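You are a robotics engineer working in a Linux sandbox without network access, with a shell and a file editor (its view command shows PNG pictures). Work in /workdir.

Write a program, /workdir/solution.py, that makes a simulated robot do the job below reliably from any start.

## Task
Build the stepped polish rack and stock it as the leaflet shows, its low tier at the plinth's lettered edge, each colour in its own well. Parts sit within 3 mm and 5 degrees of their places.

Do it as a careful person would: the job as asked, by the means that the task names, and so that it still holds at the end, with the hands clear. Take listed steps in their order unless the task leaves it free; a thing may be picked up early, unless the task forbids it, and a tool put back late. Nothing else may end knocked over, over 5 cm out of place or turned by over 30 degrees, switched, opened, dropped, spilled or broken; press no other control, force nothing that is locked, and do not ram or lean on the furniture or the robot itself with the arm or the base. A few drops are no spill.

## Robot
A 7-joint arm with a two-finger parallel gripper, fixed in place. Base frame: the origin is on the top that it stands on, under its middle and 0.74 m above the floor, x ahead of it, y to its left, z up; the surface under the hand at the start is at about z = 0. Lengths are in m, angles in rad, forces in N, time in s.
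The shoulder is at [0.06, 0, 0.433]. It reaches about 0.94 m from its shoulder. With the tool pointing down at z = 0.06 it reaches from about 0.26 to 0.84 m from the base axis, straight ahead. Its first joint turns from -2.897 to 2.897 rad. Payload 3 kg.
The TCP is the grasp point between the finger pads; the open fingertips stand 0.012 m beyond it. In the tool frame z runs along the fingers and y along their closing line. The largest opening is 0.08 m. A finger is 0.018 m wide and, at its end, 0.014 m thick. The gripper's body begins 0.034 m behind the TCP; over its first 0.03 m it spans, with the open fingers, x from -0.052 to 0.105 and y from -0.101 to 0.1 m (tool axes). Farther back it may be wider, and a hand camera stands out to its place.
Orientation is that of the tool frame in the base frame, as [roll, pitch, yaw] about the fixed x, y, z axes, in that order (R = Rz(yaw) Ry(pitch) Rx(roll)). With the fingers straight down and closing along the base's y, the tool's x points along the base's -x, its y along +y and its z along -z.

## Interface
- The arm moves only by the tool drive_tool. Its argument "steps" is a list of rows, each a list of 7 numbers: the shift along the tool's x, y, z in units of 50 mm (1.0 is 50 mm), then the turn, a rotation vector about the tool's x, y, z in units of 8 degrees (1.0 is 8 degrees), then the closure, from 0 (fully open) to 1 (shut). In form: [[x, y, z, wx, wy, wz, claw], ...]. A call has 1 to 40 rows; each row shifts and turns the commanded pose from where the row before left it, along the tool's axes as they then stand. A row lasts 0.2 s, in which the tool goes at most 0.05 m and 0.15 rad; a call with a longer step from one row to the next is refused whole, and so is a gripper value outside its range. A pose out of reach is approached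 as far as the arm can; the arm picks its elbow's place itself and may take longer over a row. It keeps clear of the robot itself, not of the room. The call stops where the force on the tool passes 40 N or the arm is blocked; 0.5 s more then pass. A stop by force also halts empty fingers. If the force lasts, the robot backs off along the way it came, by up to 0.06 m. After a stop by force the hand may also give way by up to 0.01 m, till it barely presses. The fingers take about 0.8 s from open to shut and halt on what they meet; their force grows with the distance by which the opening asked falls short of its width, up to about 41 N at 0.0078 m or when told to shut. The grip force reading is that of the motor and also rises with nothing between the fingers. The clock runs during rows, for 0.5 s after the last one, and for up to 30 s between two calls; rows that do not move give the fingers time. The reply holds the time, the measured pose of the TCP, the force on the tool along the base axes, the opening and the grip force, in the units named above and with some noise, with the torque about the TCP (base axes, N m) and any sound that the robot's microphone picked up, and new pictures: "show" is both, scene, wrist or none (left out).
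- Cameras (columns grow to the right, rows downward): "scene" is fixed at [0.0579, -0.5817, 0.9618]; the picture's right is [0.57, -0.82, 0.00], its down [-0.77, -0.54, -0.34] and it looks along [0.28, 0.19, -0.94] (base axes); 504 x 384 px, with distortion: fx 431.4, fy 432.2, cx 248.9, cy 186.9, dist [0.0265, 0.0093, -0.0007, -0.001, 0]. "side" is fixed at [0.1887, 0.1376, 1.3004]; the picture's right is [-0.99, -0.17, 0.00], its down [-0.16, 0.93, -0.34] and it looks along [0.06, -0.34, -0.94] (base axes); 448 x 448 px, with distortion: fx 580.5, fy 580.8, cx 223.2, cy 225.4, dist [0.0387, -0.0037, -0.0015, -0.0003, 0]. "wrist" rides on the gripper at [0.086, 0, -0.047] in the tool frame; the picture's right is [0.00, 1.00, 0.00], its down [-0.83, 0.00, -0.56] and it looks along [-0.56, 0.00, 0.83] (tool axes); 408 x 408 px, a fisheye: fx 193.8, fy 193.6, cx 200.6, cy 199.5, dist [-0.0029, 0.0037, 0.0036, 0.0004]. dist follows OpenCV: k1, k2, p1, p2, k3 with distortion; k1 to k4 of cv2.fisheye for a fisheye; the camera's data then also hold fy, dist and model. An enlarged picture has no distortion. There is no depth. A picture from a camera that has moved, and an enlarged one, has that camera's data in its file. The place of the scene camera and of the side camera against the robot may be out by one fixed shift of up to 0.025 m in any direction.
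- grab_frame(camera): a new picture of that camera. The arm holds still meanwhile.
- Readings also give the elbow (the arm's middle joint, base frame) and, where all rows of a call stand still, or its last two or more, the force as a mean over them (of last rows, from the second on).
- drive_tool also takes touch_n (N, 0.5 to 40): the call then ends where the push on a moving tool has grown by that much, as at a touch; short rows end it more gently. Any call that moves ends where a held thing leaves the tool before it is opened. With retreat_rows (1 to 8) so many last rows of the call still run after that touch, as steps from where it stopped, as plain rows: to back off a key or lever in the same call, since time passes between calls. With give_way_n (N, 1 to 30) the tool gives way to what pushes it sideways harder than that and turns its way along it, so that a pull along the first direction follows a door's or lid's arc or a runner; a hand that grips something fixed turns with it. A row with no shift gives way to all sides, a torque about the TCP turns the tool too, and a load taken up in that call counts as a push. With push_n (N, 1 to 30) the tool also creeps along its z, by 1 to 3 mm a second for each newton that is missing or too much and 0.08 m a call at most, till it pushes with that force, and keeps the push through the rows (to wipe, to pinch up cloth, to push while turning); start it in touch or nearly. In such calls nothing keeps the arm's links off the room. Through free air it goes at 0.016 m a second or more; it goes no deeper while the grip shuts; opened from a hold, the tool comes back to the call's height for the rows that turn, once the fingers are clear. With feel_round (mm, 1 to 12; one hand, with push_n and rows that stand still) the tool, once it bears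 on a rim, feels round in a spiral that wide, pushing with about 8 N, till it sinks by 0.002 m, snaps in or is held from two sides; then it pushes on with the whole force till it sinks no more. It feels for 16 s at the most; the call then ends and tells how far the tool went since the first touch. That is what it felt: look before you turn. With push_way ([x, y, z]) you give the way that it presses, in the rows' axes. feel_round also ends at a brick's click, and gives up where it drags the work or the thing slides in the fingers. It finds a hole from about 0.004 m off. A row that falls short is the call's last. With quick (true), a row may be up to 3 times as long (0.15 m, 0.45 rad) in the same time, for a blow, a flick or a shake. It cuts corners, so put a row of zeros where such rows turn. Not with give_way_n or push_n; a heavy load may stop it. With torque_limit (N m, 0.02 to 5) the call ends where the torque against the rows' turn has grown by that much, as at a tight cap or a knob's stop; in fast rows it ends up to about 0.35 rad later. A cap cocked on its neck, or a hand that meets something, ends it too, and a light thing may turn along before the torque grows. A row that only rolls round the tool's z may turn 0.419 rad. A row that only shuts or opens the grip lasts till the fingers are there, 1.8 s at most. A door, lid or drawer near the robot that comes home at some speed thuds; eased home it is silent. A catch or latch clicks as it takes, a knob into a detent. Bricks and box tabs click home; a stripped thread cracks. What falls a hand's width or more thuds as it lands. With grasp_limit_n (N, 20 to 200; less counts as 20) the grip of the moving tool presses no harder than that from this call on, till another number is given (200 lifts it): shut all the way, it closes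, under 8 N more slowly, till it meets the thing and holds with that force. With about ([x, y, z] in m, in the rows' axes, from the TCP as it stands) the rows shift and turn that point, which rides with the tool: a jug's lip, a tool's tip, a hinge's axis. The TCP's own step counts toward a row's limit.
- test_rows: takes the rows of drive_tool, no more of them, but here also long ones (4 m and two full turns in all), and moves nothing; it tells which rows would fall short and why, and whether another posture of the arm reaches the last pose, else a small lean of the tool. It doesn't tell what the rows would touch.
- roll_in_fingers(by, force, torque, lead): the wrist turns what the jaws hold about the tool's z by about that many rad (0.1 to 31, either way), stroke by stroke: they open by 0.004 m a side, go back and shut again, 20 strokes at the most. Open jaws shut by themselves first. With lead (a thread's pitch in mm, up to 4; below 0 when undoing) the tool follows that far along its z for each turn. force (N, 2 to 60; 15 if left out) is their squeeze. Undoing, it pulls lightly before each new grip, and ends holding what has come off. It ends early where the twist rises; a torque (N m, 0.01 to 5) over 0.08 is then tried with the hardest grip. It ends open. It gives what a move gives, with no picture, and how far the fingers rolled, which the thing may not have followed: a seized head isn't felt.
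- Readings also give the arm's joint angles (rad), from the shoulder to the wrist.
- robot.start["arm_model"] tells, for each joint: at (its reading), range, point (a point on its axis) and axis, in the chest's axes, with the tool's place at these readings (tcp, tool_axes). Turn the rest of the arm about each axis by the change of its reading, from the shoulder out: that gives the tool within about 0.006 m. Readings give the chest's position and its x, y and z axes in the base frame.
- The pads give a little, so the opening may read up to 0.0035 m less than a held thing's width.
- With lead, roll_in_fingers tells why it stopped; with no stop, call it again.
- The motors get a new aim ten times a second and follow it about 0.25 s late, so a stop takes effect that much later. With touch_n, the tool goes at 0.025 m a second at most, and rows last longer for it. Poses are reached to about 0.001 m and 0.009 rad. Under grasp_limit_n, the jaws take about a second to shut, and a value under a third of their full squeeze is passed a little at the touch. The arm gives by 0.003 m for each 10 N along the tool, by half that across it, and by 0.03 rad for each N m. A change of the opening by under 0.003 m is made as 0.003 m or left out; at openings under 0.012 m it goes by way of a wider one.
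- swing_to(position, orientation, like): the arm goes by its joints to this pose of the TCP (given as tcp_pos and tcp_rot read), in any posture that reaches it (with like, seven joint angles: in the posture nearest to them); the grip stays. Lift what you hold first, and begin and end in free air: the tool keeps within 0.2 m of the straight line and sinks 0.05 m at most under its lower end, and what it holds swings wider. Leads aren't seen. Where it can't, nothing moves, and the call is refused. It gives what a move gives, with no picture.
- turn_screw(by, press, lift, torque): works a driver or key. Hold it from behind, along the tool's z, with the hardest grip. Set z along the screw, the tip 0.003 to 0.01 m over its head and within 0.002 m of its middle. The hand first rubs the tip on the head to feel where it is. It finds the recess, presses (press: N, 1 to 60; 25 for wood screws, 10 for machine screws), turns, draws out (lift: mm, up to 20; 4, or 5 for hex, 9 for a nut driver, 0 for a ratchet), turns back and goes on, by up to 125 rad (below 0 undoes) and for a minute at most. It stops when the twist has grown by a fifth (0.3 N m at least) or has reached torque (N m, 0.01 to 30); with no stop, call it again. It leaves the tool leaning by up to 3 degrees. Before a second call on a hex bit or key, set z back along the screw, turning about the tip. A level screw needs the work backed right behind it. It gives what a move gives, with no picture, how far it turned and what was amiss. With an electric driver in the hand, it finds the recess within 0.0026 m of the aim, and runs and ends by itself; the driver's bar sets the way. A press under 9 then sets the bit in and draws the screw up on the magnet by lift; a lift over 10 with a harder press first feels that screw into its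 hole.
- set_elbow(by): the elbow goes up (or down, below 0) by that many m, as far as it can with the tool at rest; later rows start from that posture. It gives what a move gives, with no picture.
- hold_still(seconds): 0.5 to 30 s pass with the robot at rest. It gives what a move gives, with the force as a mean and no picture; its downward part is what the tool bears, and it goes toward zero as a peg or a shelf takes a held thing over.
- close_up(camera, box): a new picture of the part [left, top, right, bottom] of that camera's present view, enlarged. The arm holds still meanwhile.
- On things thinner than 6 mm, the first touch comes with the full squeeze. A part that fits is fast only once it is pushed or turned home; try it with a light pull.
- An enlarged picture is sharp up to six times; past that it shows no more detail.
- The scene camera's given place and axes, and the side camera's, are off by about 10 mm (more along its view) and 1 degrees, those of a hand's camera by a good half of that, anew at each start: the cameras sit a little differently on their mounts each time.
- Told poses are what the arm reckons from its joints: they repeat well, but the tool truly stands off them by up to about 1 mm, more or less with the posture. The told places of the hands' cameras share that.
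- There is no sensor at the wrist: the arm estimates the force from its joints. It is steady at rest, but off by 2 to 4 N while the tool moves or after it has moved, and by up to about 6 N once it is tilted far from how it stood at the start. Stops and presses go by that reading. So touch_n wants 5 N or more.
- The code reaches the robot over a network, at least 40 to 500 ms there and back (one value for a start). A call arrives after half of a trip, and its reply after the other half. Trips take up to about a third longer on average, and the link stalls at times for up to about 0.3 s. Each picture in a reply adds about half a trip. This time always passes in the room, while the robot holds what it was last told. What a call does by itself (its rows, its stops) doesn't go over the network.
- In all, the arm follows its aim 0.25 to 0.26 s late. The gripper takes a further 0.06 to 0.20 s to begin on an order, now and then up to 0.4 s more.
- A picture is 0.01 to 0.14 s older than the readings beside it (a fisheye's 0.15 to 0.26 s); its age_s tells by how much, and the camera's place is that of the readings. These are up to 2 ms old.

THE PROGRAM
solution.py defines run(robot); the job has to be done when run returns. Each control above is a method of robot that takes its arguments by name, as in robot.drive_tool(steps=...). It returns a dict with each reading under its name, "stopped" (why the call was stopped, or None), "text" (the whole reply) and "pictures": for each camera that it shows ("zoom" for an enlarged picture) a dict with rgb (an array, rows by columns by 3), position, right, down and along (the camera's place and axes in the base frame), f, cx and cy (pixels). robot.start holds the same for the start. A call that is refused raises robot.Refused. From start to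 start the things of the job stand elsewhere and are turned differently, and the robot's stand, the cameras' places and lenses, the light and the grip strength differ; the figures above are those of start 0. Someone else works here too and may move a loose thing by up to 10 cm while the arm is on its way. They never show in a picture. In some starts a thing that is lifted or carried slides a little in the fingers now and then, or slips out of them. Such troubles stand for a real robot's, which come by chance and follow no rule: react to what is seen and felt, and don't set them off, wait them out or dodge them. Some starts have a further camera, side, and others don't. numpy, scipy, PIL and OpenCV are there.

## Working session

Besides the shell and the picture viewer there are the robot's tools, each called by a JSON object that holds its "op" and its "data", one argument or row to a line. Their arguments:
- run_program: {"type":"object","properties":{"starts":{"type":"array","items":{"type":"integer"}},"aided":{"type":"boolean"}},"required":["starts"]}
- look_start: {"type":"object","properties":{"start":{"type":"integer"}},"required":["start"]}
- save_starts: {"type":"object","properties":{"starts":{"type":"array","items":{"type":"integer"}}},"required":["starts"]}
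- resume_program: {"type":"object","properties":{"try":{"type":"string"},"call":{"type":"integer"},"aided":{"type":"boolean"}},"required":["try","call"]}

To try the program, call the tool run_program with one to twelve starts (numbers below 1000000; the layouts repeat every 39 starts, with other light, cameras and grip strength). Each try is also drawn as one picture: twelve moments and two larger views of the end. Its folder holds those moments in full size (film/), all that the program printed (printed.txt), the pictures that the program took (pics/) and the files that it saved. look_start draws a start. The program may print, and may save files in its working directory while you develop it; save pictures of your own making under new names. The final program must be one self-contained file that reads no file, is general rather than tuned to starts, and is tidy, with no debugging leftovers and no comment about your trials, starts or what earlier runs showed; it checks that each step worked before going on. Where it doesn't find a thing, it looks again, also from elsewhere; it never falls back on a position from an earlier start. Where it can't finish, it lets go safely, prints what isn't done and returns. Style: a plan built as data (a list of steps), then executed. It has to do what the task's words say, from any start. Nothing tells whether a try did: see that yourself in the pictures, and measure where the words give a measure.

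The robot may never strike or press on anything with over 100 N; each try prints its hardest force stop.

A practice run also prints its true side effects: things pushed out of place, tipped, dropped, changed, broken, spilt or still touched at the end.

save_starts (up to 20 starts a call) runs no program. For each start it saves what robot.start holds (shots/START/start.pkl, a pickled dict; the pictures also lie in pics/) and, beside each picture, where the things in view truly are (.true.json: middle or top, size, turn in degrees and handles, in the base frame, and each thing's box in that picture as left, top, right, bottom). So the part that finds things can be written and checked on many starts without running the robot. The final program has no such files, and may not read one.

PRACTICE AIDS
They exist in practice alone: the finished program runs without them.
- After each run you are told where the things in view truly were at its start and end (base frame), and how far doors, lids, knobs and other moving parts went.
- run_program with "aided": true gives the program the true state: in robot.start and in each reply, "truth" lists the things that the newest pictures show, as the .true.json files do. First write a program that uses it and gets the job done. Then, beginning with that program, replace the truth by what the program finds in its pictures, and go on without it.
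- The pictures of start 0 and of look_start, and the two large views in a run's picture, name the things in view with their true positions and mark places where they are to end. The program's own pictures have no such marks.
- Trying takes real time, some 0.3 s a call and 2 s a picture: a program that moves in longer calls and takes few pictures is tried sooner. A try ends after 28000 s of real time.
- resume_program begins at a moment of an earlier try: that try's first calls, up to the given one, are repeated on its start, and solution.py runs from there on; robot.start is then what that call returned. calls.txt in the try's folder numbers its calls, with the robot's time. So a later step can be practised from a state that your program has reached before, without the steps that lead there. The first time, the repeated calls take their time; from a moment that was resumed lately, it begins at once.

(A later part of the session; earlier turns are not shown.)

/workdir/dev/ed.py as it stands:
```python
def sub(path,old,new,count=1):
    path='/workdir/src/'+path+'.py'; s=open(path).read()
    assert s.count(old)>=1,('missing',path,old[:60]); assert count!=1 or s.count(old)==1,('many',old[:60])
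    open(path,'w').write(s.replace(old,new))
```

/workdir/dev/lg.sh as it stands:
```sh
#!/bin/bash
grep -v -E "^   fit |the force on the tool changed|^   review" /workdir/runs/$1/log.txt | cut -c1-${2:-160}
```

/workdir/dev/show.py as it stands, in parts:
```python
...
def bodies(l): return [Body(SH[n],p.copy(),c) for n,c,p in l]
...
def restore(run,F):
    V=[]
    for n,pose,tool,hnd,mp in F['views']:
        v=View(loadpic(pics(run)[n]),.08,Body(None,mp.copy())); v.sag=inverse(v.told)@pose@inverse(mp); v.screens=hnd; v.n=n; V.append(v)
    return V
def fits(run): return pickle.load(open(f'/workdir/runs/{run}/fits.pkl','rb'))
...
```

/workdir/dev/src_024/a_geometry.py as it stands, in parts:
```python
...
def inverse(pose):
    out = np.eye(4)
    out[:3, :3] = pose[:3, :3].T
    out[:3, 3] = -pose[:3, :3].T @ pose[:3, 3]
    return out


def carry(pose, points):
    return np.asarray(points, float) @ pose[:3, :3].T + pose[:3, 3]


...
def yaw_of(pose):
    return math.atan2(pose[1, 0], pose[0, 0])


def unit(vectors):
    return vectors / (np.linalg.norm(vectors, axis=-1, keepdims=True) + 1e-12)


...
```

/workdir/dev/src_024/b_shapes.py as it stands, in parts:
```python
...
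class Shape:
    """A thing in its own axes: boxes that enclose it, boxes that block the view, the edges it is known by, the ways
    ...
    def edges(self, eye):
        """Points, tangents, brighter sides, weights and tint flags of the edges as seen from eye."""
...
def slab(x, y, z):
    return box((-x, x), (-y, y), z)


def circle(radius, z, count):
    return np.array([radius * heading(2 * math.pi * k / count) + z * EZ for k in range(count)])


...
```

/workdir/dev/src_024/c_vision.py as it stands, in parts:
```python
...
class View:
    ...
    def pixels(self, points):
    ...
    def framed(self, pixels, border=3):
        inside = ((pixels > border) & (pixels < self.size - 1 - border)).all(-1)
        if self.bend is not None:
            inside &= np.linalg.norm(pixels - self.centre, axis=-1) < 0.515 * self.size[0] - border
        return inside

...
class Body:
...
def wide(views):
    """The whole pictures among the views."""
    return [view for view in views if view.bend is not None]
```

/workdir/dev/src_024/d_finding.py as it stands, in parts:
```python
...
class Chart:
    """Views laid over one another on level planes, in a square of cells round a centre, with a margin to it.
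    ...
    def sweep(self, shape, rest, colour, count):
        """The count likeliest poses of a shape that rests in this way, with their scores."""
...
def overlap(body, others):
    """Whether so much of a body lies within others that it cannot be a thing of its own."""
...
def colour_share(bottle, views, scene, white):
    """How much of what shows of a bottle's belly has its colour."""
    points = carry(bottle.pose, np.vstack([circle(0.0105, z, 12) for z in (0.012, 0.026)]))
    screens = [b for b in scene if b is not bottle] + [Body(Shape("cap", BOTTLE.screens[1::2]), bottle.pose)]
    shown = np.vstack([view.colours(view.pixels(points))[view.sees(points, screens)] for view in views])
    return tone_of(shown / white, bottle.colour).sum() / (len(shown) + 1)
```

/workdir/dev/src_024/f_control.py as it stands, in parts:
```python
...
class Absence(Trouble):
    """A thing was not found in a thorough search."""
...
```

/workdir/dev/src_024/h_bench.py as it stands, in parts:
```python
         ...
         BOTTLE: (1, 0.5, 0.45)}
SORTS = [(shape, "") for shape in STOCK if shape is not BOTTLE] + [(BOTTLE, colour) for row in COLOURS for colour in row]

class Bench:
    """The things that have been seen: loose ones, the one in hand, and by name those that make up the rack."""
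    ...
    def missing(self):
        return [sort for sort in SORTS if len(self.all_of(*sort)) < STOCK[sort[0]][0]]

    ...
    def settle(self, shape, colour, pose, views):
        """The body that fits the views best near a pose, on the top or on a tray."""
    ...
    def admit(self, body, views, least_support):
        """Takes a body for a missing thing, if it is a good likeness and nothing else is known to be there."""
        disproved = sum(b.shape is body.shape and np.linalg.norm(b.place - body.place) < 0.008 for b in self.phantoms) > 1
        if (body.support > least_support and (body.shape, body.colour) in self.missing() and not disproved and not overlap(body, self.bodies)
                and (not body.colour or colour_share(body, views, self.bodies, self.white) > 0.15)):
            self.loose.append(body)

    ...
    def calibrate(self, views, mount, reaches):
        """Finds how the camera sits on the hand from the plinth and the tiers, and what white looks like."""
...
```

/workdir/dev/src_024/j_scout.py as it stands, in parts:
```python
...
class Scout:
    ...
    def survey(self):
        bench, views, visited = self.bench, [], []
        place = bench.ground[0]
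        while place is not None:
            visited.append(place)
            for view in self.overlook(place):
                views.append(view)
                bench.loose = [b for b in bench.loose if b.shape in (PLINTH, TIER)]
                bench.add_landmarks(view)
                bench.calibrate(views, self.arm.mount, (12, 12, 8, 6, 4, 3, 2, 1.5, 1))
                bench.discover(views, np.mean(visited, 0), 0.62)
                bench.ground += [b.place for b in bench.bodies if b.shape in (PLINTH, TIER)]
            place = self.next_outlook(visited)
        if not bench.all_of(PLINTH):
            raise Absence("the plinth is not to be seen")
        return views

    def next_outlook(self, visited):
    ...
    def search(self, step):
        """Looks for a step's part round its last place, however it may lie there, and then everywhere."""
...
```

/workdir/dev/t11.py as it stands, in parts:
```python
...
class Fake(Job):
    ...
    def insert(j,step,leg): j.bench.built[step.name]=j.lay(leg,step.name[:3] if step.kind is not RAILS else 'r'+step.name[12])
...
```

```bash
cd /workdir && export OMP_NUM_THREADS=1 && cat > dev/t57.py <<'E'
"""t57.py RUN... : leaflet candidates after each survey view"""
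from show import *
for run in sys.argv[1:]:
    Fs=[f for f in fits(run) if f['who']=='calibrate']
    seen=set()
    for F in Fs:
        V=restore(run,F); k=len(wide(V))
        if k in seen or (k>3 and F is not Fs[-1]): continue
        seen.add(k)
        B=Bench(); B.loose=bodies(F['after']); B.calibrate(V,V[0].mount,(1,))
        C=Chart(wide(V),np.mean([v.tool[:3,3] for v in wide(V)],0),.62,B.white,.27); out=[]
        for pose,score in C.sweep(LEAFLET,LEAFLET.rests[0],'',2):
            b=B.settle(LEAFLET,'',pose,V); out.append('%.2f %s %4.0f° %.2f/%.0f'%(score,np.round(b.pose[:2,3]*1000),yaw_of(b.pose)/DEG,b.support,b.evidence))
        print(run,k,' | '.join(out),flush=True)
E
(python3 dev/t57.py 024_start90 024_start41 024_start43 024_start44 024_start123 024_start141 020_start21 > /tmp/a.txt 2>&1 &) ; python3 dev/t57.py 023_start102 023_start51 023_start66 023_start68 023_start74 022_start14 022_start17 2>&1; sleep 5; cat /tmp/a.txt
```

```text
023_start102 1 0.73 [ 506. -211.]  -91° 0.98/167 | 0.66 [722.  -3.]  180° 0.76/140
023_start102 2 0.74 [ 502. -209.]  -91° 0.99/274 | 0.62 [ 507. -151.]  -91° 0.61/291
023_start102 3 0.82 [ 507. -210.]  -91° 0.85/441 | 0.48 [277. 161.]   81° 0.24/304
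023_start102 5 0.81 [ 506. -205.]  -91° 0.94/594 | 0.51 [ 258. -172.]  180° 0.49/579
023_start51 1 0.52 [118.  47.]  -91° 0.51/167 | 0.51 [ 672. -482.]  140° 0.75/151
023_start51 2 0.65 [ 505. -554.]  -91° 0.99/252 | 0.60 [ 505. -519.]  -90° 0.68/275
023_start51 3 0.71 [ 508. -552.]  -90° 0.95/363 | 0.64 [ 508. -488.]  -90° 0.65/428
023_start51 8 0.76 [ 510. -552.]  -90° 0.98/856 | 0.68 [ 509. -515.]  -90° 0.51/904
023_start66 1 0.66 [ 513. -282.]  -90° 0.98/165 | 0.57 [ 513. -220.]  -90° 0.61/167
023_start66 2 0.74 [ 502. -282.]  -90° 0.99/287 | 0.54 [279. 267.]   92° 0.43/308
023_start66 3 0.77 [ 502. -282.]  -90° 0.99/387 | 0.54 [279. 271.]   92° 0.47/422
023_start66 6 0.81 [ 503. -284.]  -90° 0.94/706 | 0.47 [ 341. -272.]  180° 0.50/734
023_start68 1 0.68 [ 508. -282.]  -91° 0.98/164 | 0.63 [ 508. -247.]  -91° 0.61/167
023_start68 2 0.79 [ 508. -283.]  -91° 0.99/259 | 0.72 [ 508. -247.]  -91° 0.66/266
023_start68 3 0.80 [ 507. -283.]  -91° 0.99/383 | 0.56 [ 391. -273.]  180° 0.55/437
023_start68 6 0.85 [ 507. -283.]  -91° 0.96/705 | 0.75 [ 507. -247.]  -91° 0.71/685
023_start74 1 0.77 [ 499. -184.]  -90° 0.98/167 | 0.68 [ 499. -147.]  -90° 0.61/167
023_start74 2 0.78 [ 502. -186.]  -90° 0.95/276 | 0.69 [ 502. -147.]  -90° 0.64/286
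023_start74 3 0.85 [ 503. -185.]  -90° 0.95/437 | 0.75 [ 507. -152.]  -90° 0.67/438
023_start74 5 0.84 [ 503. -185.]  -90° 0.98/617 | 0.73 [ 503. -120.]  -90° 0.62/631
022_start14 1 0.69 [ 509. -289.]  -90° 0.98/166 | 0.64 [ 509. -254.]  -90° 0.63/167
022_start14 2 0.79 [ 502. -287.]  -90° 0.99/253 | 0.74 [ 502. -255.]  -90° 0.71/253
022_start14 3 0.80 [ 500. -287.]  -90° 0.99/379 | 0.75 [ 500. -254.]  -90° 0.71/391
022_start14 6 0.86 [ 502. -285.]  -90° 0.93/711 | 0.78 [ 502. -250.]  -90° 0.70/720
022_start17 1 0.68 [ 499. -296.]  -90° 0.98/162 | 0.61 [ 499. -256.]  -90° 0.59/166
022_start17 2 0.78 [ 498. -293.]  -90° 0.99/256 | 0.70 [ 498. -252.]  -91° 0.66/274
022_start17 3 0.78 [ 497. -293.]  -91° 0.99/372 | 0.71 [ 501. -238.]  -91° 0.65/423
022_start17 6 0.81 [ 502. -287.]  -90° 0.93/701 | 0.45 [213. 278.]   83° 0.09/336
024_start90 1 0.53 [114.  43.]  -90° 0.57/167 | 0.52 [ 673. -478.]  141° 0.76/150
024_start41 1 0.47 [ 625. -421.]  141° 0.64/156 | 0.46 [290. -38.]   91° 0.21/123
024_start41 2 0.68 [ 498. -529.]  -89° 0.99/273 | 0.62 [ 497. -494.]  -89° 0.65/285
024_start41 3 0.73 [ 500. -527.]  -89° 0.99/389 | 0.68 [ 499. -491.]  -89° 0.68/406
024_start41 5 0.74 [ 501. -528.]  -89° 0.92/502 | 0.68 [ 500. -487.]  -89° 0.71/524
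024_start43 1 0.60 [ 510. -390.]  -89° 0.98/125 | 0.53 [ 512. -337.]  -89° 0.65/160
024_start43 2 0.72 [ 509. -390.]  -89° 0.99/253 | 0.62 [ 514. -434.]  -89° 0.77/257
024_start43 3 0.79 [ 508. -389.]  -89° 0.93/369 | 0.69 [ 507. -353.]  -89° 0.76/388
024_start43 5 0.76 [ 507. -394.]  -89° 0.97/528 | 0.68 [ 506. -328.]  -89° 0.57/601
024_start44 1 0.50 [ 497. -483.]  -90° 0.96/123 | 0.49 [ 497. -422.]  -90° 0.72/123
024_start44 2 0.75 [ 501. -484.]  -90° 0.98/284 | 0.67 [ 501. -447.]  -90° 0.69/282
024_start44 3 0.82 [ 502. -482.]  -90° 0.94/425 | 0.45 [299. -50.]   90° 0.24/273
024_start44 5 0.82 [ 502. -484.]  -90° 0.89/608 | 0.75 [ 502. -447.]  -90° 0.61/615
024_start123 1 0.74 [ 505. -183.]  -90° 0.98/167 | 0.66 [ 508. -148.]  -90° 0.59/167
024_start123 2 0.77 [ 503. -182.]  -90° 0.99/278 | 0.67 [ 503. -144.]  -90° 0.63/288
024_start123 3 0.81 [ 507. -181.]  -90° 0.78/447 | 0.73 [ 507. -141.]  -90° 0.62/440
024_start123 5 0.83 [ 502. -185.]  -90° 0.83/498 | 0.72 [ 505. -144.]  -90° 0.54/512
024_start141 1 0.72 [ 501. -208.]  -91° 0.98/167 | 0.64 [718.   0.]  180° 0.77/142
024_start141 2 0.74 [ 503. -206.]  -91° 0.92/274 | 0.63 [ 508. -149.]  -91° 0.62/291
024_start141 3 0.80 [ 507. -208.]  -91° 0.85/441 | 0.58 [509. -89.]  -91° 0.56/426
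024_start141 5 0.79 [ 505. -205.]  -91° 0.84/583 | 0.58 [508. -89.]  -91° 0.43/629
020_start21 1 0.59 [505. 213.]  -47° 0.87/149 | 0.53 [109.  54.]  -91° 0.64/167
020_start21 2 0.79 [505. 211.]  -46° 0.89/318 | 0.42 [  4. 406.]  133° 0.09/148
020_start21 3 0.80 [504. 212.]  -46° 0.94/426 | 0.48 [-30. 444.]  132° 0.37/323
020_start21 5 0.81 [505. 212.]  -47° 0.99/510 | 0.43 [303.  60.] -135° 0.42/591
```

```bash
cd /workdir && python3 - <<'E'
import sys; sys.path.insert(0,'dev')
from ed import sub
sub('h_bench','''        if (body.support > least_support and (body.shape, body.colour) in self.missing() and not disproved and not overlap(body, self.bodies)
                and (not body.colour or colour_share(body, views, self.bodies, self.white) > 0.15)):
            self.loose.append(body)''','''        averted = body.shape is LEAFLET and unit(body.pose[:2, 1]) @ body.pose[:2, 3] < 0.3
        if (body.support > least_support and (body.shape, body.colour) in self.missing() and not disproved and not averted
                and not overlap(body, self.bodies) and (not body.colour or colour_share(body, views, self.bodies, self.white) > 0.15)):
            self.loose.append(body)''')
sub('h_bench','''SORTS = [(shape, "")''','''UNSEEN = Body(Shape("unseen", [slab(1, 1, (0, 0.15))]), np.eye(4))
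SORTS = [(shape, "")''')
sub('j_scout','''        place = bench.ground[0]
        while place is not None:''','''        place, bench.fixtures = bench.ground[0], [UNSEEN]
        while place is not None:''')
sub('j_scout','''            raise Absence("the plinth is not to be seen")
''','''            raise Absence("the plinth is not to be seen")
        bench.fixtures = []
''')
E
dev/lg.sh 024_start44 170 | grep -v "off goal" | head -150
```

```text
STEP left side #0 t=0
lettering {-1: 23.58952129943969, 1: 0.9110191086189801} 0.980862464914519 missing []
  take #17 t=75 side  [405.1  -40.48  66.17] w 10 tool z [-0. -0. -1.] at [ 0. 34. 88.] cost 1.1 0.2 [-0.22  0.16  0.    2.85 -0.01  0.14  1.37]
   confirm [0.34 0.17 0.34] 0.85 
   took w 9.8 F 29.0
   grip slid [-0.14 -0.   -1.6  -0.04 -8.5   0.45] w 9.8 sup 0.80
   rack share 0.98 of 612
   lowered: short -0.5 [0.3, -0.1, 2.1]
   grip slid [  0.9   -0.    -1.71  -0.   -52.86  -0.08] w 9.8 sup 0.92
   is_in True -0.5 [-0.59  0.74  3.48] [ 0.35 -0.55  1.08]
   grip slid [ -0.     0.    -1.53   0.04 -12.11  -0.18] w 9.8 sup 0.84
   rack share 0.98 of 616
   lowered: short -0.4 [0.5, -1.4, 1.4]
   grip slid [  0.59  -0.    -1.33   0.03 -48.7   -0.41] w 9.8 sup 0.91
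   is_in True -0.4 [-1.24  0.95  3.06] [-0.59 -0.13  1.19]
   grip slid [ -0.07   0.    -1.48   0.04 -17.07  -0.22] w 9.8 sup 0.84
   rack share 0.98 of 612
   lowered: short -0.2 [0.6, 0.2, 2.2]
   grip slid [  0.51  -0.    -1.4    0.13 -54.34  -1.3 ] w 9.8 sup 0.92
   is_in True -0.2 [-1.43  1.01  3.14] [-0.98  0.02  1.56]
   grip slid [ -0.15   0.    -1.55   0.13 -22.46  -1.16] w 9.8 sup 0.83
   rack share 0.98 of 614
   lowered: short 11.5 [-0.3, -0.2, 2.7]
   grip slid [ -0.13   0.    -1.55   0.06 -24.13  -0.33] w 9.8 sup 0.84
   rack share 0.98 of 610
   lowered: short -0.4 [0.5, 0.2, 2.8]
   grip slid [  0.92  -0.    -1.94   0.15 -75.07  -1.71] w 9.8 sup 0.92
   is_in True -0.4 [-0.85  0.51  3.57] [ 0.2  -0.82  1.02]
   grip slid [ -0.13   0.    -1.48   0.18 -29.78  -1.96] w 9.8 sup 0.86
   rack share 0.98 of 616
   lowered: short -0.4 [2.0, 0.3, 2.3]
   grip slid [  0.52  -0.    -1.35   0.12 -67.06  -1.02] w 9.8 sup 0.92
   is_in True -0.4 [-1.35  1.    3.03] [-0.66 -0.07  1.12]
PRINT left side: the part does not go in
STEP left side #95 t=186
   grip slid [  0.99  -0.    -1.01   0.15 -43.44  -1.58] w 9.8 sup 0.84
   lowered: short -0.2 [0.6, -1.3, 1.6]
STEP left side #105 t=196
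  take #105 t=196 side  [ 326.93 -317.22   76.81] w 10 tool z [-0. -0. -1.] at [ 0. 34. 88.] cost 0.0 0.1 [-0.81  0.28 -0.06  2.56  0.05  0.31  0.03]
   confirm [-1.97  2.32  0.01] 0.84 
   took w 9.8 F 28.8
   grip slid [ 1.78  0.   -0.5  -0.02 -5.95  0.27] w 9.8 sup 0.83
   rack share 0.98 of 610
   lowered: short -0.4 [-0.3, -0.6, 1.9]
   grip slid [ 1.38 -0.    0.36  0.03 -6.26 -0.92] w 9.8 sup 0.93
   is_in True -0.4 [ 0.07 -0.35  0.24] [ 0.14 -0.18  0.37]
   rack share 0.95 of 266
   seated? left side [ 0.13  0.2  -0.22 -6.61 -3.89  1.51] 0.78 178
STEP right side #136 t=223
  take #136 t=223 side  [454.6  -40.37  66.1 ] w 10 tool z [-0.   -0.17 -0.98] at [ 0. 34. 88.] cost 0.4 0.2 [-0.77  0.27  0.52  2.67  0.13  0.28  1.18]
   confirm [0.28 0.13 0.41] 0.87 
   took w 9.8 F 28.9
   grip slid [-0.02 -0.   -0.61 -0.16 -2.77  1.32] w 9.8 sup 0.83
   rack share 0.90 of 701
   lowered: short 0.4 [0.4, -0.7, 3.4]
   grip slid [  0.1   -0.    -0.51   0.08 -26.2   -1.33] w 9.8 sup 0.92
   is_in True 0.4 [-0.84  0.98  2.46] [-0.32  0.37  1.3 ]
   rack share 0.81 of 357
   seated? right side [ 0.21  0.15  0.31  5.9  -2.24  2.34] 0.80 169
STEP low tier #168 t=256
  take #168 t=256 tier  [350.69 -40.68  16.3 ] w 47 tool z [ 0.  0. -1.] at [ 0.  0. 13.] cost 2.3 0.3 [-0.41  0.49 -0.02  2.65 -1.85 -0.01 -0.15]
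   confirm [ 0.49  0.53 -0.61] 0.99 
   took w 46.5 F 28.9
   grip slid [-0.51 -0.   -5.58 -0.47  0.    0.35] w 46.5 sup 0.98
   rack share 0.70 of 166
   lowered: short 0.3 [0.7, 0.0, 0.5]
   grip slid [-0.58  0.   -5.41  0.34 -0.39  0.34] w 46.5 sup 0.99
   is_in True 0.3 [-0.04 -0.82  0.48] [-0.38 -0.35  0.51]
   rack share 0.73 of 274
   seated? low tier [ 0.48 -0.    0.38 -2.52 -0.3   2.75] 0.97 358
STEP middle tier #200 t=291
  take #200 t=291 tier  [276.9  -40.64  16.22] w 47 tool z [ 0.  0. -1.] at [ 0.  0. 13.] cost 2.4 0.4 [-0.7   0.48  0.18  2.75 -2.33  0.11  0.23]
   confirm [ 1.44 -5.81 -0.16] 0.06 
PRINT middle tier: the part is not where it was
STEP middle tier #206 t=297
STEP middle tier #215 t=310
  take #215 t=310 tier  [358.6  -42.08  15.57] w 67 tool z [-0.   -0.14 -0.99] at [ 0.    5.67 19.38] cost 0.5 0.1 [-0.11  0.39 -0.01  2.83  0.06  0.06 -0.07]
   confirm [-0.08  0.18  0.26] 0.99 
   took w 64.0 F 28.7
   grip slid [-0.25 -0.   -0.17 -2.34 -0.14 -1.37] w 64.0 sup 0.94
   rack share 0.84 of 634
   lowered: short 0.1 [0.5, 0.0, 1.3]
   grip slid [-0.32  0.   -0.13 -3.13  1.1  -2.11] w 64.0 sup 0.93
   is_in True 0.1 [ 0.21 -0.48 -0.12] [-0.17  0.04  0.2 ]
   rack share 0.87 of 503
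   seated? middle tier [ 0.22 -0.13  0.1  13.03  0.62 -4.72] 0.95 373
STEP top tier #248 t=343
  take #248 t=343 tier  [203.52 -40.59  15.92] w 67 tool z [ 0.   -0.34 -0.94] at [-0.    8.1  20.28] cost 5.0 3.0 [ 0.81  0.48 -0.49  2.98  1.35  0.34  2.07]
   confirm [-0.22  0.52 -0.39] 0.99 
   #260 drive_tool t=358 F=[-0.4, 0.1, 1.3] w=0.0287 stopped in row 2: the held thing left the tool; the commanded pose is now the me at [0.2117, -0.0401, 0.088] []
PRINT top tier: the part slipped out of the fingers
STEP top tier #260 t=358
   #266 swing_to REFUSED it found no way there; nothing moved from [-0.494, -0.438, -0.342, 2.691, -1.002, 0.08, 0.318] to [-1.616, -0.376, 0.975, 2.913, -2.506, -0.537, 
STEP top tier #277 t=386
   rack share 0.86 of 3221
   seated? low tier [-0.03  0.2   0.02 11.12 -2.66  1.58] 0.90 1107
   seated? middle tier [ 0.15  0.02  0.06  5.08 -2.47 -4.77] 0.98 1235
STEP top tier #285 t=394
  take #285 t=394 tier  [215.01 -42.33  15.81] w 67 tool z [ 0.   -0.14 -0.99] at [-0.    5.67 19.38] cost 3.9 0.4 [-0.65  0.43  0.03  2.88 -2.1   0.11 -1.66]
   confirm [0.21 0.73 0.07] 0.99 
   #299 drive_tool t=413 F=[1.0, -1.4, -1.3] w=0.0129 stopped in row 2: the held thing left the tool; the commanded pose is now the me at [0.221, -0.0422, 0.088] []
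PRINT top tier: the part slipped out of the fingers
STEP top tier #299 t=413
   #304 swing_to REFUSED it found no way there; nothing moved from [-0.204, -0.086, 0.031, 2.923, 0.295, 0.632, 0.257] to [1.368, -0.257, -1.171, 2.897, 2.524, -0.417, -2
   #305 swing_to REFUSED it found no way there; nothing moved from [0.545, -0.171, -0.536, 2.911, 1.41, 0.119, -0.88] to [1.368, -0.257, -1.171, 2.897, 2.524, -0.417, -2.
   #306 swing_to REFUSED it found no way there; nothing moved from [0.916, -0.218, -0.806, 2.925, 1.892, -0.14, -1.36] to [1.368, -0.257, -1.171, 2.897, 2.524, -0.417, -2
STEP top tier #312 t=438
   rack share 0.85 of 3227
   seated? low tier [ 0.    0.19 -0.01 10.48 -2.49  0.97] 0.89 1113
   seated? middle tier [ 0.14  0.02  0.05  5.84 -2.44 -5.48] 0.98 1235
STEP top tier #320 t=446
  take #320 t=446 tier  [214.86 -41.94  15.91] w 67 tool z [ 0.   -0.14 -0.99] at [-0.    5.67 19.38] cost 3.8 0.4 [-0.65  0.43  0.02  2.88 -2.1   0.11 -1.65]
   confirm [ 0.48  0.37 -0.32] 0.98 
   took w 64.0 F 29.2
   grip slid [ 0.11 -0.    0.36  1.18  4.41 -0.42] w 64.0 sup 0.93
   rack share 0.77 of 1046
   lowered: short 0.4 [-0.3, -1.2, 3.6]
   grip slid [-0.   -0.    0.41  1.28  5.55 -0.2 ] w 64.0 sup 0.95
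   is_in True 0.4 [-0.02 -0.62  0.63] [ 0.04 -0.7   0.4 ]
   rack share 0.76 of 188
   seated? top tier [ 0.58  0.74  0.06  0.66  1.85 -1.97] 0.84 373
STEP rail of the low tier #355 t=484
  take #355 t=484 rail  [ 380.47 -580.94   26.45] w 5 tool z [ 0.   -0.09 -1.  ] at [ 0.    0.65 41.97] cost 0.3 1.4 [-1.02  0.85 -0.04  1.67 -0.08  0.67 -2.57]
   confirm [-0.35  1.29 -1.25] 0.73 
   took w 4.2 F 29.1
   grip slid [ 1.98  0.38  0.25 57.81 -1.66  0.89] w 4.2 sup 0.87
   rack share 0.91 of 1048
   lowered: short 10.1 [-2.4, 0.5, 0.6]
   grip slid [ 2.12  0.4  -0.15 58.92 -2.96  0.35] w 4.2 sup 0.89
   rack share 0.91 of 1060
   lowered: short 9.7 [-0.6, -1.4, 1.0]
   grip slid [ 2.25  0.42 -0.5  55.39 -5.39 -0.31] w 4.2 sup 0.88
   rack share 0.91 of 1054
   lowered: short 9.3 [0.1, -1.9, 1.9]
   grip slid [ 2.23  0.38  0.17 57.34 -8.17 -0.58] w 4.2 sup 0.88
   rack share 0.91 of 1046
   lowered: short 9.9 [1.0, 0.7, 0.8]
   grip slid [  2.41   0.37   0.38  54.98 -12.01  -0.42] w 4.2 sup 0.89
   rack share 0.92 of 1042
   lowered: short 10.1 [0.5, -0.5, 1.9]
   grip slid [  2.49   0.39   0.15  55.11 -13.27   0.3 ] w 4.2 sup 0.88
   rack share 0.91 of 1061
   lowered: short 10.0 [0.9, -0.2, 3.2]
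PRINT rail of the low tier: the part does not go in
STEP rail of the low tier #418 t=551
   grip slid [  2.83   0.37   0.39  64.16 -15.85  -0.99] w 4.2 sup 0.88
   lowered: short 12.2 [0.1, -0.9, 2.1]
   grip slid [  2.9    0.34   0.72  64.57 -16.97  -1.26] w 4.2 sup 0.86
   lowered: short 12.6 [0.9, -1.2, 2.1]
   grip slid [  2.83   0.33   0.93  67.63 -18.01  -1.29] w 4.2 sup 0.82
```

```bash
cd /workdir && export OMP_NUM_THREADS=1; grep -h -B3 "held thing left" runs/02[0-4]*/log.txt | grep -E "take #|held thing left" | cut -c1-190; grep -n "fit " runs/024_start44/log.txt | awk -F'#' '{split($2,a,":"); if (a[1]>=365 && a[1]<=382) print}' | cut -c1-200; rm -f view/a.png; LAST=4 python3 dev/show.py 024_start44 3 376:fitted 2>&1 | tail -2
```

```text
   #514 swing_to t=688 F=[0.6, -1.1, -0.1] w=0.0 the held thing left the tool; the commanded pose is now the measured one at [0.3843, -0.2908, 0.1723] ['heard: thud']
   #58 swing_to t=155 F=[1.3, 0.3, 0.4] w=0.0 the held thing left the tool; the commanded pose is now the measured one at [0.3359, -0.0613, 0.3014] ['heard: thud']
   #214 drive_tool t=339 F=[-0.7, 0.1, 0.5] w=0.0 stopped in row 4: the held thing left the tool; the commanded pose is now the me at [0.4164, -0.4661, 0.07] []
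   #158 drive_tool t=271 F=[0.0, -0.8, -2.1] w=0.0498 stopped in row 4: the held thing left the tool; the commanded pose is now the me at [0.2088, 0.0595, 0.0481] []
   #260 drive_tool t=358 F=[-0.4, 0.1, 1.3] w=0.0287 stopped in row 2: the held thing left the tool; the commanded pose is now the me at [0.2117, -0.0401, 0.088] []
   #299 drive_tool t=413 F=[1.0, -1.4, -1.3] w=0.0129 stopped in row 2: the held thing left the tool; the commanded pose is now the me at [0.221, -0.0422, 0.088] []
   #724 drive_tool t=824 F=[-0.8, 0.8, 1.2] w=0.0 stopped in row 5: the held thing left the tool; the commanded pose is now the me at [0.4175, -0.5851, 0.0694] []
336:   fit fitted #375: rail [-2.  -0.  -0.1 -9.6  0.3 -1.1] 0.87 
337:   fit fitted #375: rail [-1.8 -0.  -2.9 -9.5 -3.1 -1.1] 0.87 
338:   fit fitted #375: rail [-0.3  0.  -1.6 13.3  1.   0. ] 0.67 
339:   fit fitted #375: rail [-0.   0.  -0.1  4.1  1.3 -0.9] 0.87 
341:   fit fit_rack #375: plinth [ 0.2 -0.1  0.4  0.1  0.4  0.4] 0.69 0.71 0.80 0.98 0.98 0.90 
343:   fit measure_rack #375: tier [ 0.  -0.  -0.1  0.3 -0.3  1. ] 0.98 
      ~~~~~~~~~~~~~~~~~~~~~~~~~~~~~~~~~~~~~~~~~~~~~~~~~~~~~~~~~~~~~~~~~~~~~~~~~~~~~~~~^^^^
IndexError: list index out of range
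```

```bash
cd /workdir && export OMP_NUM_THREADS=1; sed -n 325,352p runs/024_start44/log.txt | cut -c1-170; dev/lg.sh 024_start43 170 | grep -A8 "STEP top tier" | head -30; rm -f view/a.png; LAST=4 python3 dev/show.py 024_start44 2 375:fitted 2>&1 | tail -2
```

```text
   review bottle green [-0.19  1.86 -0.06] 0.23 114
   fit refitted #359: bottle [ 0.7 -0.5  0.1 -0.1  0.1  2. ] 0.49 
   fit refitted #359: bottle [ 0.1  0.3  0.3 -0.2 -0.  -0.4] 0.65 
   review bottle blue [0.05 0.3  0.21] 0.65 134
   fit refitted #359: bottle [-0.5  1.   0.   0.1 -0.1 -3.5] 0.40 
   fit refitted #359: bottle [ 0.4  0.3 -0.   0.  -0.1 -4.4] 0.62 
   review bottle purple [ 0.43  0.26 -0.01] 0.62 137
   fit refitted #359: bottle [-0.2  0.5 -0.1 -0.1  0.3  6.7] 0.54 
   fit refitted #359: bottle [ 0.3  0.  -0.  -0.1  0.1  5.1] 0.68 
   review bottle black [ 0.3   0.03 -0.05] 0.68 97
   took w 4.2 F 29.1
   fit fitted #375: rail [-2.  -0.  -0.1 -9.6  0.3 -1.1] 0.87 
   fit fitted #375: rail [-1.8 -0.  -2.9 -9.5 -3.1 -1.1] 0.87 
   fit fitted #375: rail [-0.3  0.  -1.6 13.3  1.   0. ] 0.67 
   fit fitted #375: rail [-0.   0.  -0.1  4.1  1.3 -0.9] 0.87 
   grip slid [ 1.98  0.38  0.25 57.81 -1.66  0.89] w 4.2 sup 0.87
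   fit fit_rack #375: plinth [ 0.2 -0.1  0.4  0.1  0.4  0.4] 0.69 0.71 0.80 0.98 0.98 0.90 
   rack share 0.91 of 1048
   fit measure_rack #375: tier [ 0.  -0.  -0.1  0.3 -0.3  1. ] 0.98 
   #377 drive_tool t=514 F=[-2.4, 0.5, 0.6] w=0.0042 stopped in row 4: the force on the tool changed by as much as was asked; the com at [0.2901, -0.2633, 0.0966] []
   lowered: short 10.1 [-2.4, 0.5, 0.6]
   #378 off goal by 1.5 mm 0.004 rad [-0.66 -1.29  0.05] [-0.87  0.32 -0.01  2.82 -0.05 -0.03  1.69]
   #379 off goal by 1.5 mm 0.004 rad [-0.75 -1.35  0.05] [-0.87  0.32 -0.01  2.82 -0.05 -0.03  1.69]
   fit fitted #383: rail [ 0.  -0.  -0.9  0.3  0.3  0.1] 0.55 
   fit fitted #383: rail [-0.1 -0.1 -2.3 -0.4  0.2  0. ] 0.89 
   fit fitted #383: rail [-0.  -0.1 -0.3 -0.7  1.1 -0.4] 0.89 
   grip slid [ 2.12  0.4  -0.15 58.92 -2.96  0.35] w 4.2 sup 0.89
   fit fit_rack #383: plinth [-0.   0.2  0.4  0.1  0.3 -0. ] 0.65 0.80 0.75 0.99 0.96 0.91 
STEP top tier #146 t=255
  take #146 t=255 tier  [202.91  59.65  16.05] w 67 tool z [ 0.   -0.14 -0.99] at [-0.    5.67 19.38] cost 1.2 1.1 [ 0.73  0.43 -0.01  2.89  2.16  0.11  1.7 ]
   #148 off goal by 1.4 mm 0.000 rad [-0.3  -1.19  0.66] [-0.47 -0.13 -0.26  2.85  0.29  0.53  0.85]
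   confirm [ 0.    0.13 -0.01] 0.98 
   #158 drive_tool t=271 F=[0.0, -0.8, -2.1] w=0.0498 stopped in row 4: the held thing left the tool; the commanded pose is now the me at [0.2088, 0.0595, 0.0481] []
PRINT top tier: the part slipped out of the fingers
STEP top tier #158 t=271
   #171 off goal by 1.1 mm 0.004 rad [ 0.84 -0.64 -0.44] [-0.52 -0.41  0.79  2.77 -2.15 -0.36  1.4 ]
STEP top tier #175 t=299
   rack share 0.86 of 3165
   seated? low tier [ 0.06  0.31 -0.94  9.09 -1.64  1.02] 0.98 1088
   seated? middle tier [-0.52  0.99 -0.89  0.98  0.25 -1.12] 0.99 1237
STEP top tier #183 t=310
  take #183 t=310 tier  [202.7   59.07  15.92] w 67 tool z [ 0.   -0.14 -0.99] at [-0.    5.67 19.38] cost 1.6 1.1 [ 0.73  0.43 -0.    2.88  2.17  0.11  1.69]
   confirm [0.12 0.41 0.15] 0.98 
   #195 off goal by 1.1 mm 0.002 rad [-0.96  0.56 -0.31] [0.68 0.43 0.03 2.88 2.19 0.1  1.65]
   took w 63.8 F 31.7
   #196 swing_to REFUSED it found no way there; nothing moved from [0.654, 0.314, -0.051, 2.822, 1.798, -0.019, 1.147] to [-0.019, 0.234, 0.163, 2.888, -0.12, 0.162, -2.8
   grip slid [-0.21 -0.    0.08  0.17  1.23  1.09] w 63.8 sup 0.89
   lowered: short -0.1 [0.6, -2.9, -0.9]
   #206 off goal by 1.0 mm 0.004 rad [-0.92 -0.5  -0.08] [ 0.14  0.64 -0.    2.74 -0.18 -0.11 -2.83]
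--
STEP top tier #207 t=349
  take #207 t=349 tier  [350.66  59.69  16.07] w 47 tool z [ 0.21  0.   -0.98] at [-2.49  0.   14.61] cost 1.8 0.7 [ 0.82  0.49 -0.29  2.86  0.52 -0.09 -1.54]
   #208 off goal by 1.3 mm 0.006 rad [-1.12 -0.61 -0.05] [ 0.1   0.51  0.02  2.8  -0.19 -0.04 -2.82]
   #209 off goal by 1.2 mm 0.005 rad [-1.2   0.09  0.06] [ 0.06  0.4   0.06  2.84 -0.2   0.03 -2.81]
   confirm [-0.49 -0.64 -0.14] 1.00 
   took w 46.6 F 31.9
   grip slid [ 0.47  0.    0.46 -0.62 -2.29  1.09] w 46.6 sup 0.92
   rack share 0.95 of 297
```

View /workdir/view/a.png

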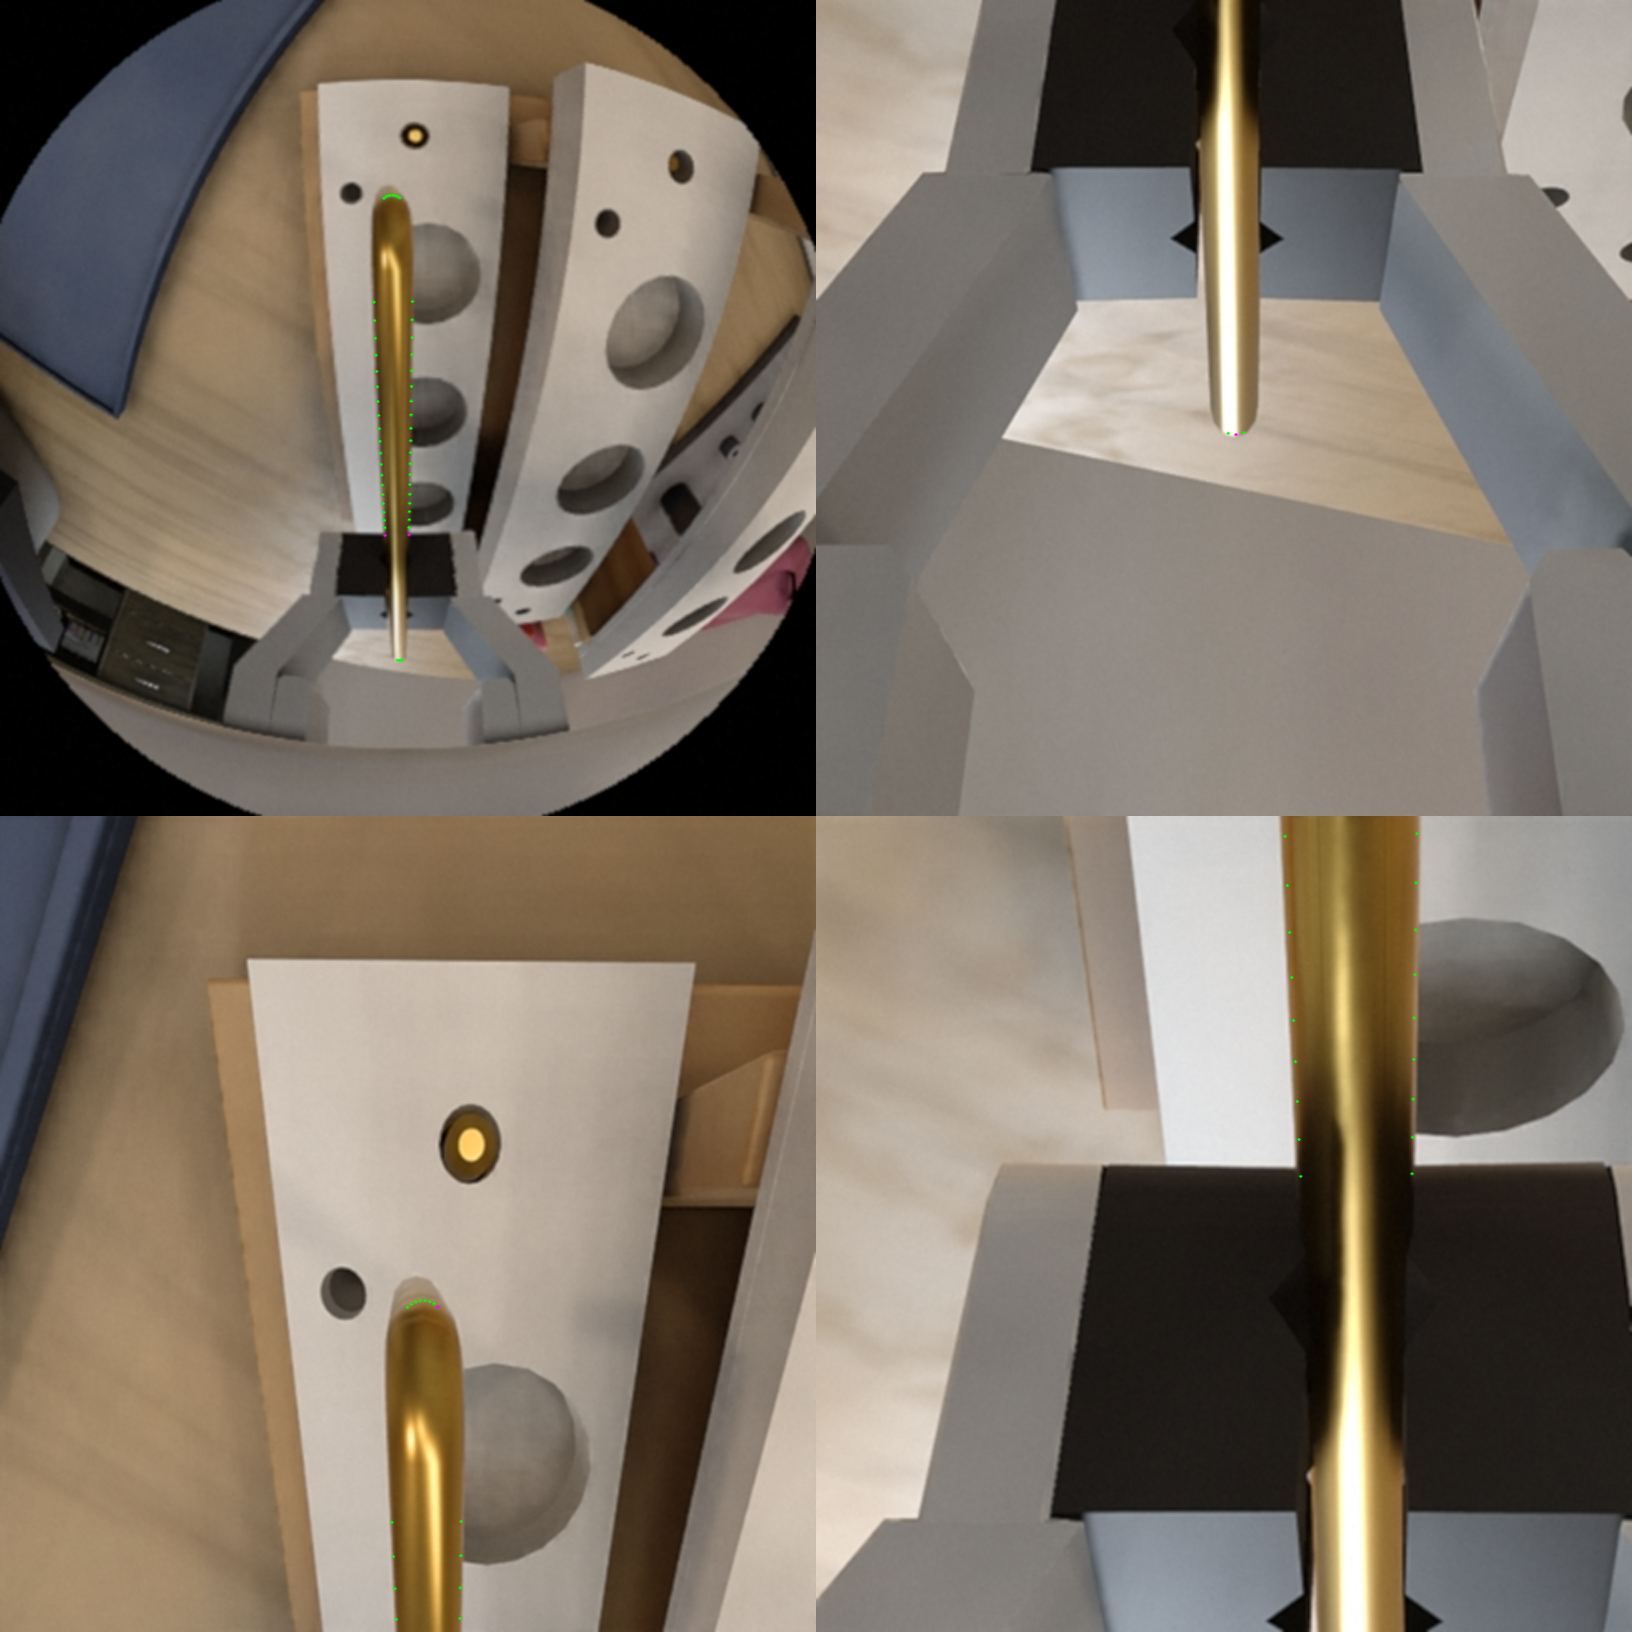

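```bash
cd /workdir && export OMP_NUM_THREADS=1; cat > dev/t58.py <<'E'
"""t58.py RUN... : the near leg's tip at each rail's first measurement"""
from show import *
import re
ims=[]
for run in sys.argv[1:]:
    L=open(f'/workdir/runs/{run}/log.txt').read().split('\n'); FS=fits(run); k=0
    for i,l in enumerate(L):
        if l.startswith('  take') and ' rail ' in l and k<3:
            rest=L[i+1:]; j=next((j for j,x in enumerate(rest) if 'grip slid' in x or x.startswith('STEP')),None)
            if j is None or 'grip' not in rest[j]: continue
            n=int(re.search(r'#(\d+)',rest[j-1]).group(1)); low=next((x for x in rest[j:] if 'lowered' in x),'')
            F=[f for f in FS if f['views'][-1][0]==n and f['who']=='fitted'][-1]; b=bodies(F['after'])[0]; V=restore(run,F)
            tips=carry(b.pose,[(x,0,0) for x in (-LEG_X,LEG_X)]); tip=min(tips,key=lambda p:np.linalg.norm(p-V[0].pose[:3,3]))
            v=max([v for v in V if v.framed(v.pixels(tip),20)],key=lambda v:v.focal[0])
            s=v.focal[0]/np.linalg.norm(tip-v.pose[:3,3])*MM; c=v.pixels(tip); z=270/(16*s)
            M=np.array([[z,0,135-z*c[0]],[0,z,135-z*c[1]]]); im=cv2.warpAffine(v.rgb[:,:,::-1],M,(270,270),flags=cv2.INTER_CUBIC)
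            pts,_,_,w,_=b.shape.edges(carry(inverse(b.pose),v.pose[:3,3])); P=v.pixels(carry(b.pose,pts[(w>0)&(pts[:,2]<.004)]))@M[:,:2].T+M[:,2]
            for p in P: cv2.circle(im,tuple(map(int,p)),1,(0,255,0),-1)
            sl=rest[j].split('[')[1].split()
            cv2.putText(im,'%s #%d'%(run[1:3]+'_'+run[9:],n),(2,12),0,.45,(0,0,255)); cv2.putText(im,'x%s z%s s%s'%(sl[0],sl[2],low.split()[2] if low else ''),(2,264),0,.45,(0,0,255))
            ims.append(im); k+=1
while len(ims)%6: ims.append(ims[0]*0)
cv2.imwrite('/workdir/view/a.png',np.vstack([np.hstack(ims[i:i+6]) for i in range(0,len(ims),6)]))
E
rm -f view/a.png; python3 dev/t58.py 024_start44 024_start41 024_start43 024_start123 024_start141 023_start66 023_start68 023_start74 023_start84 022_start14
```

```text
(no output)
```

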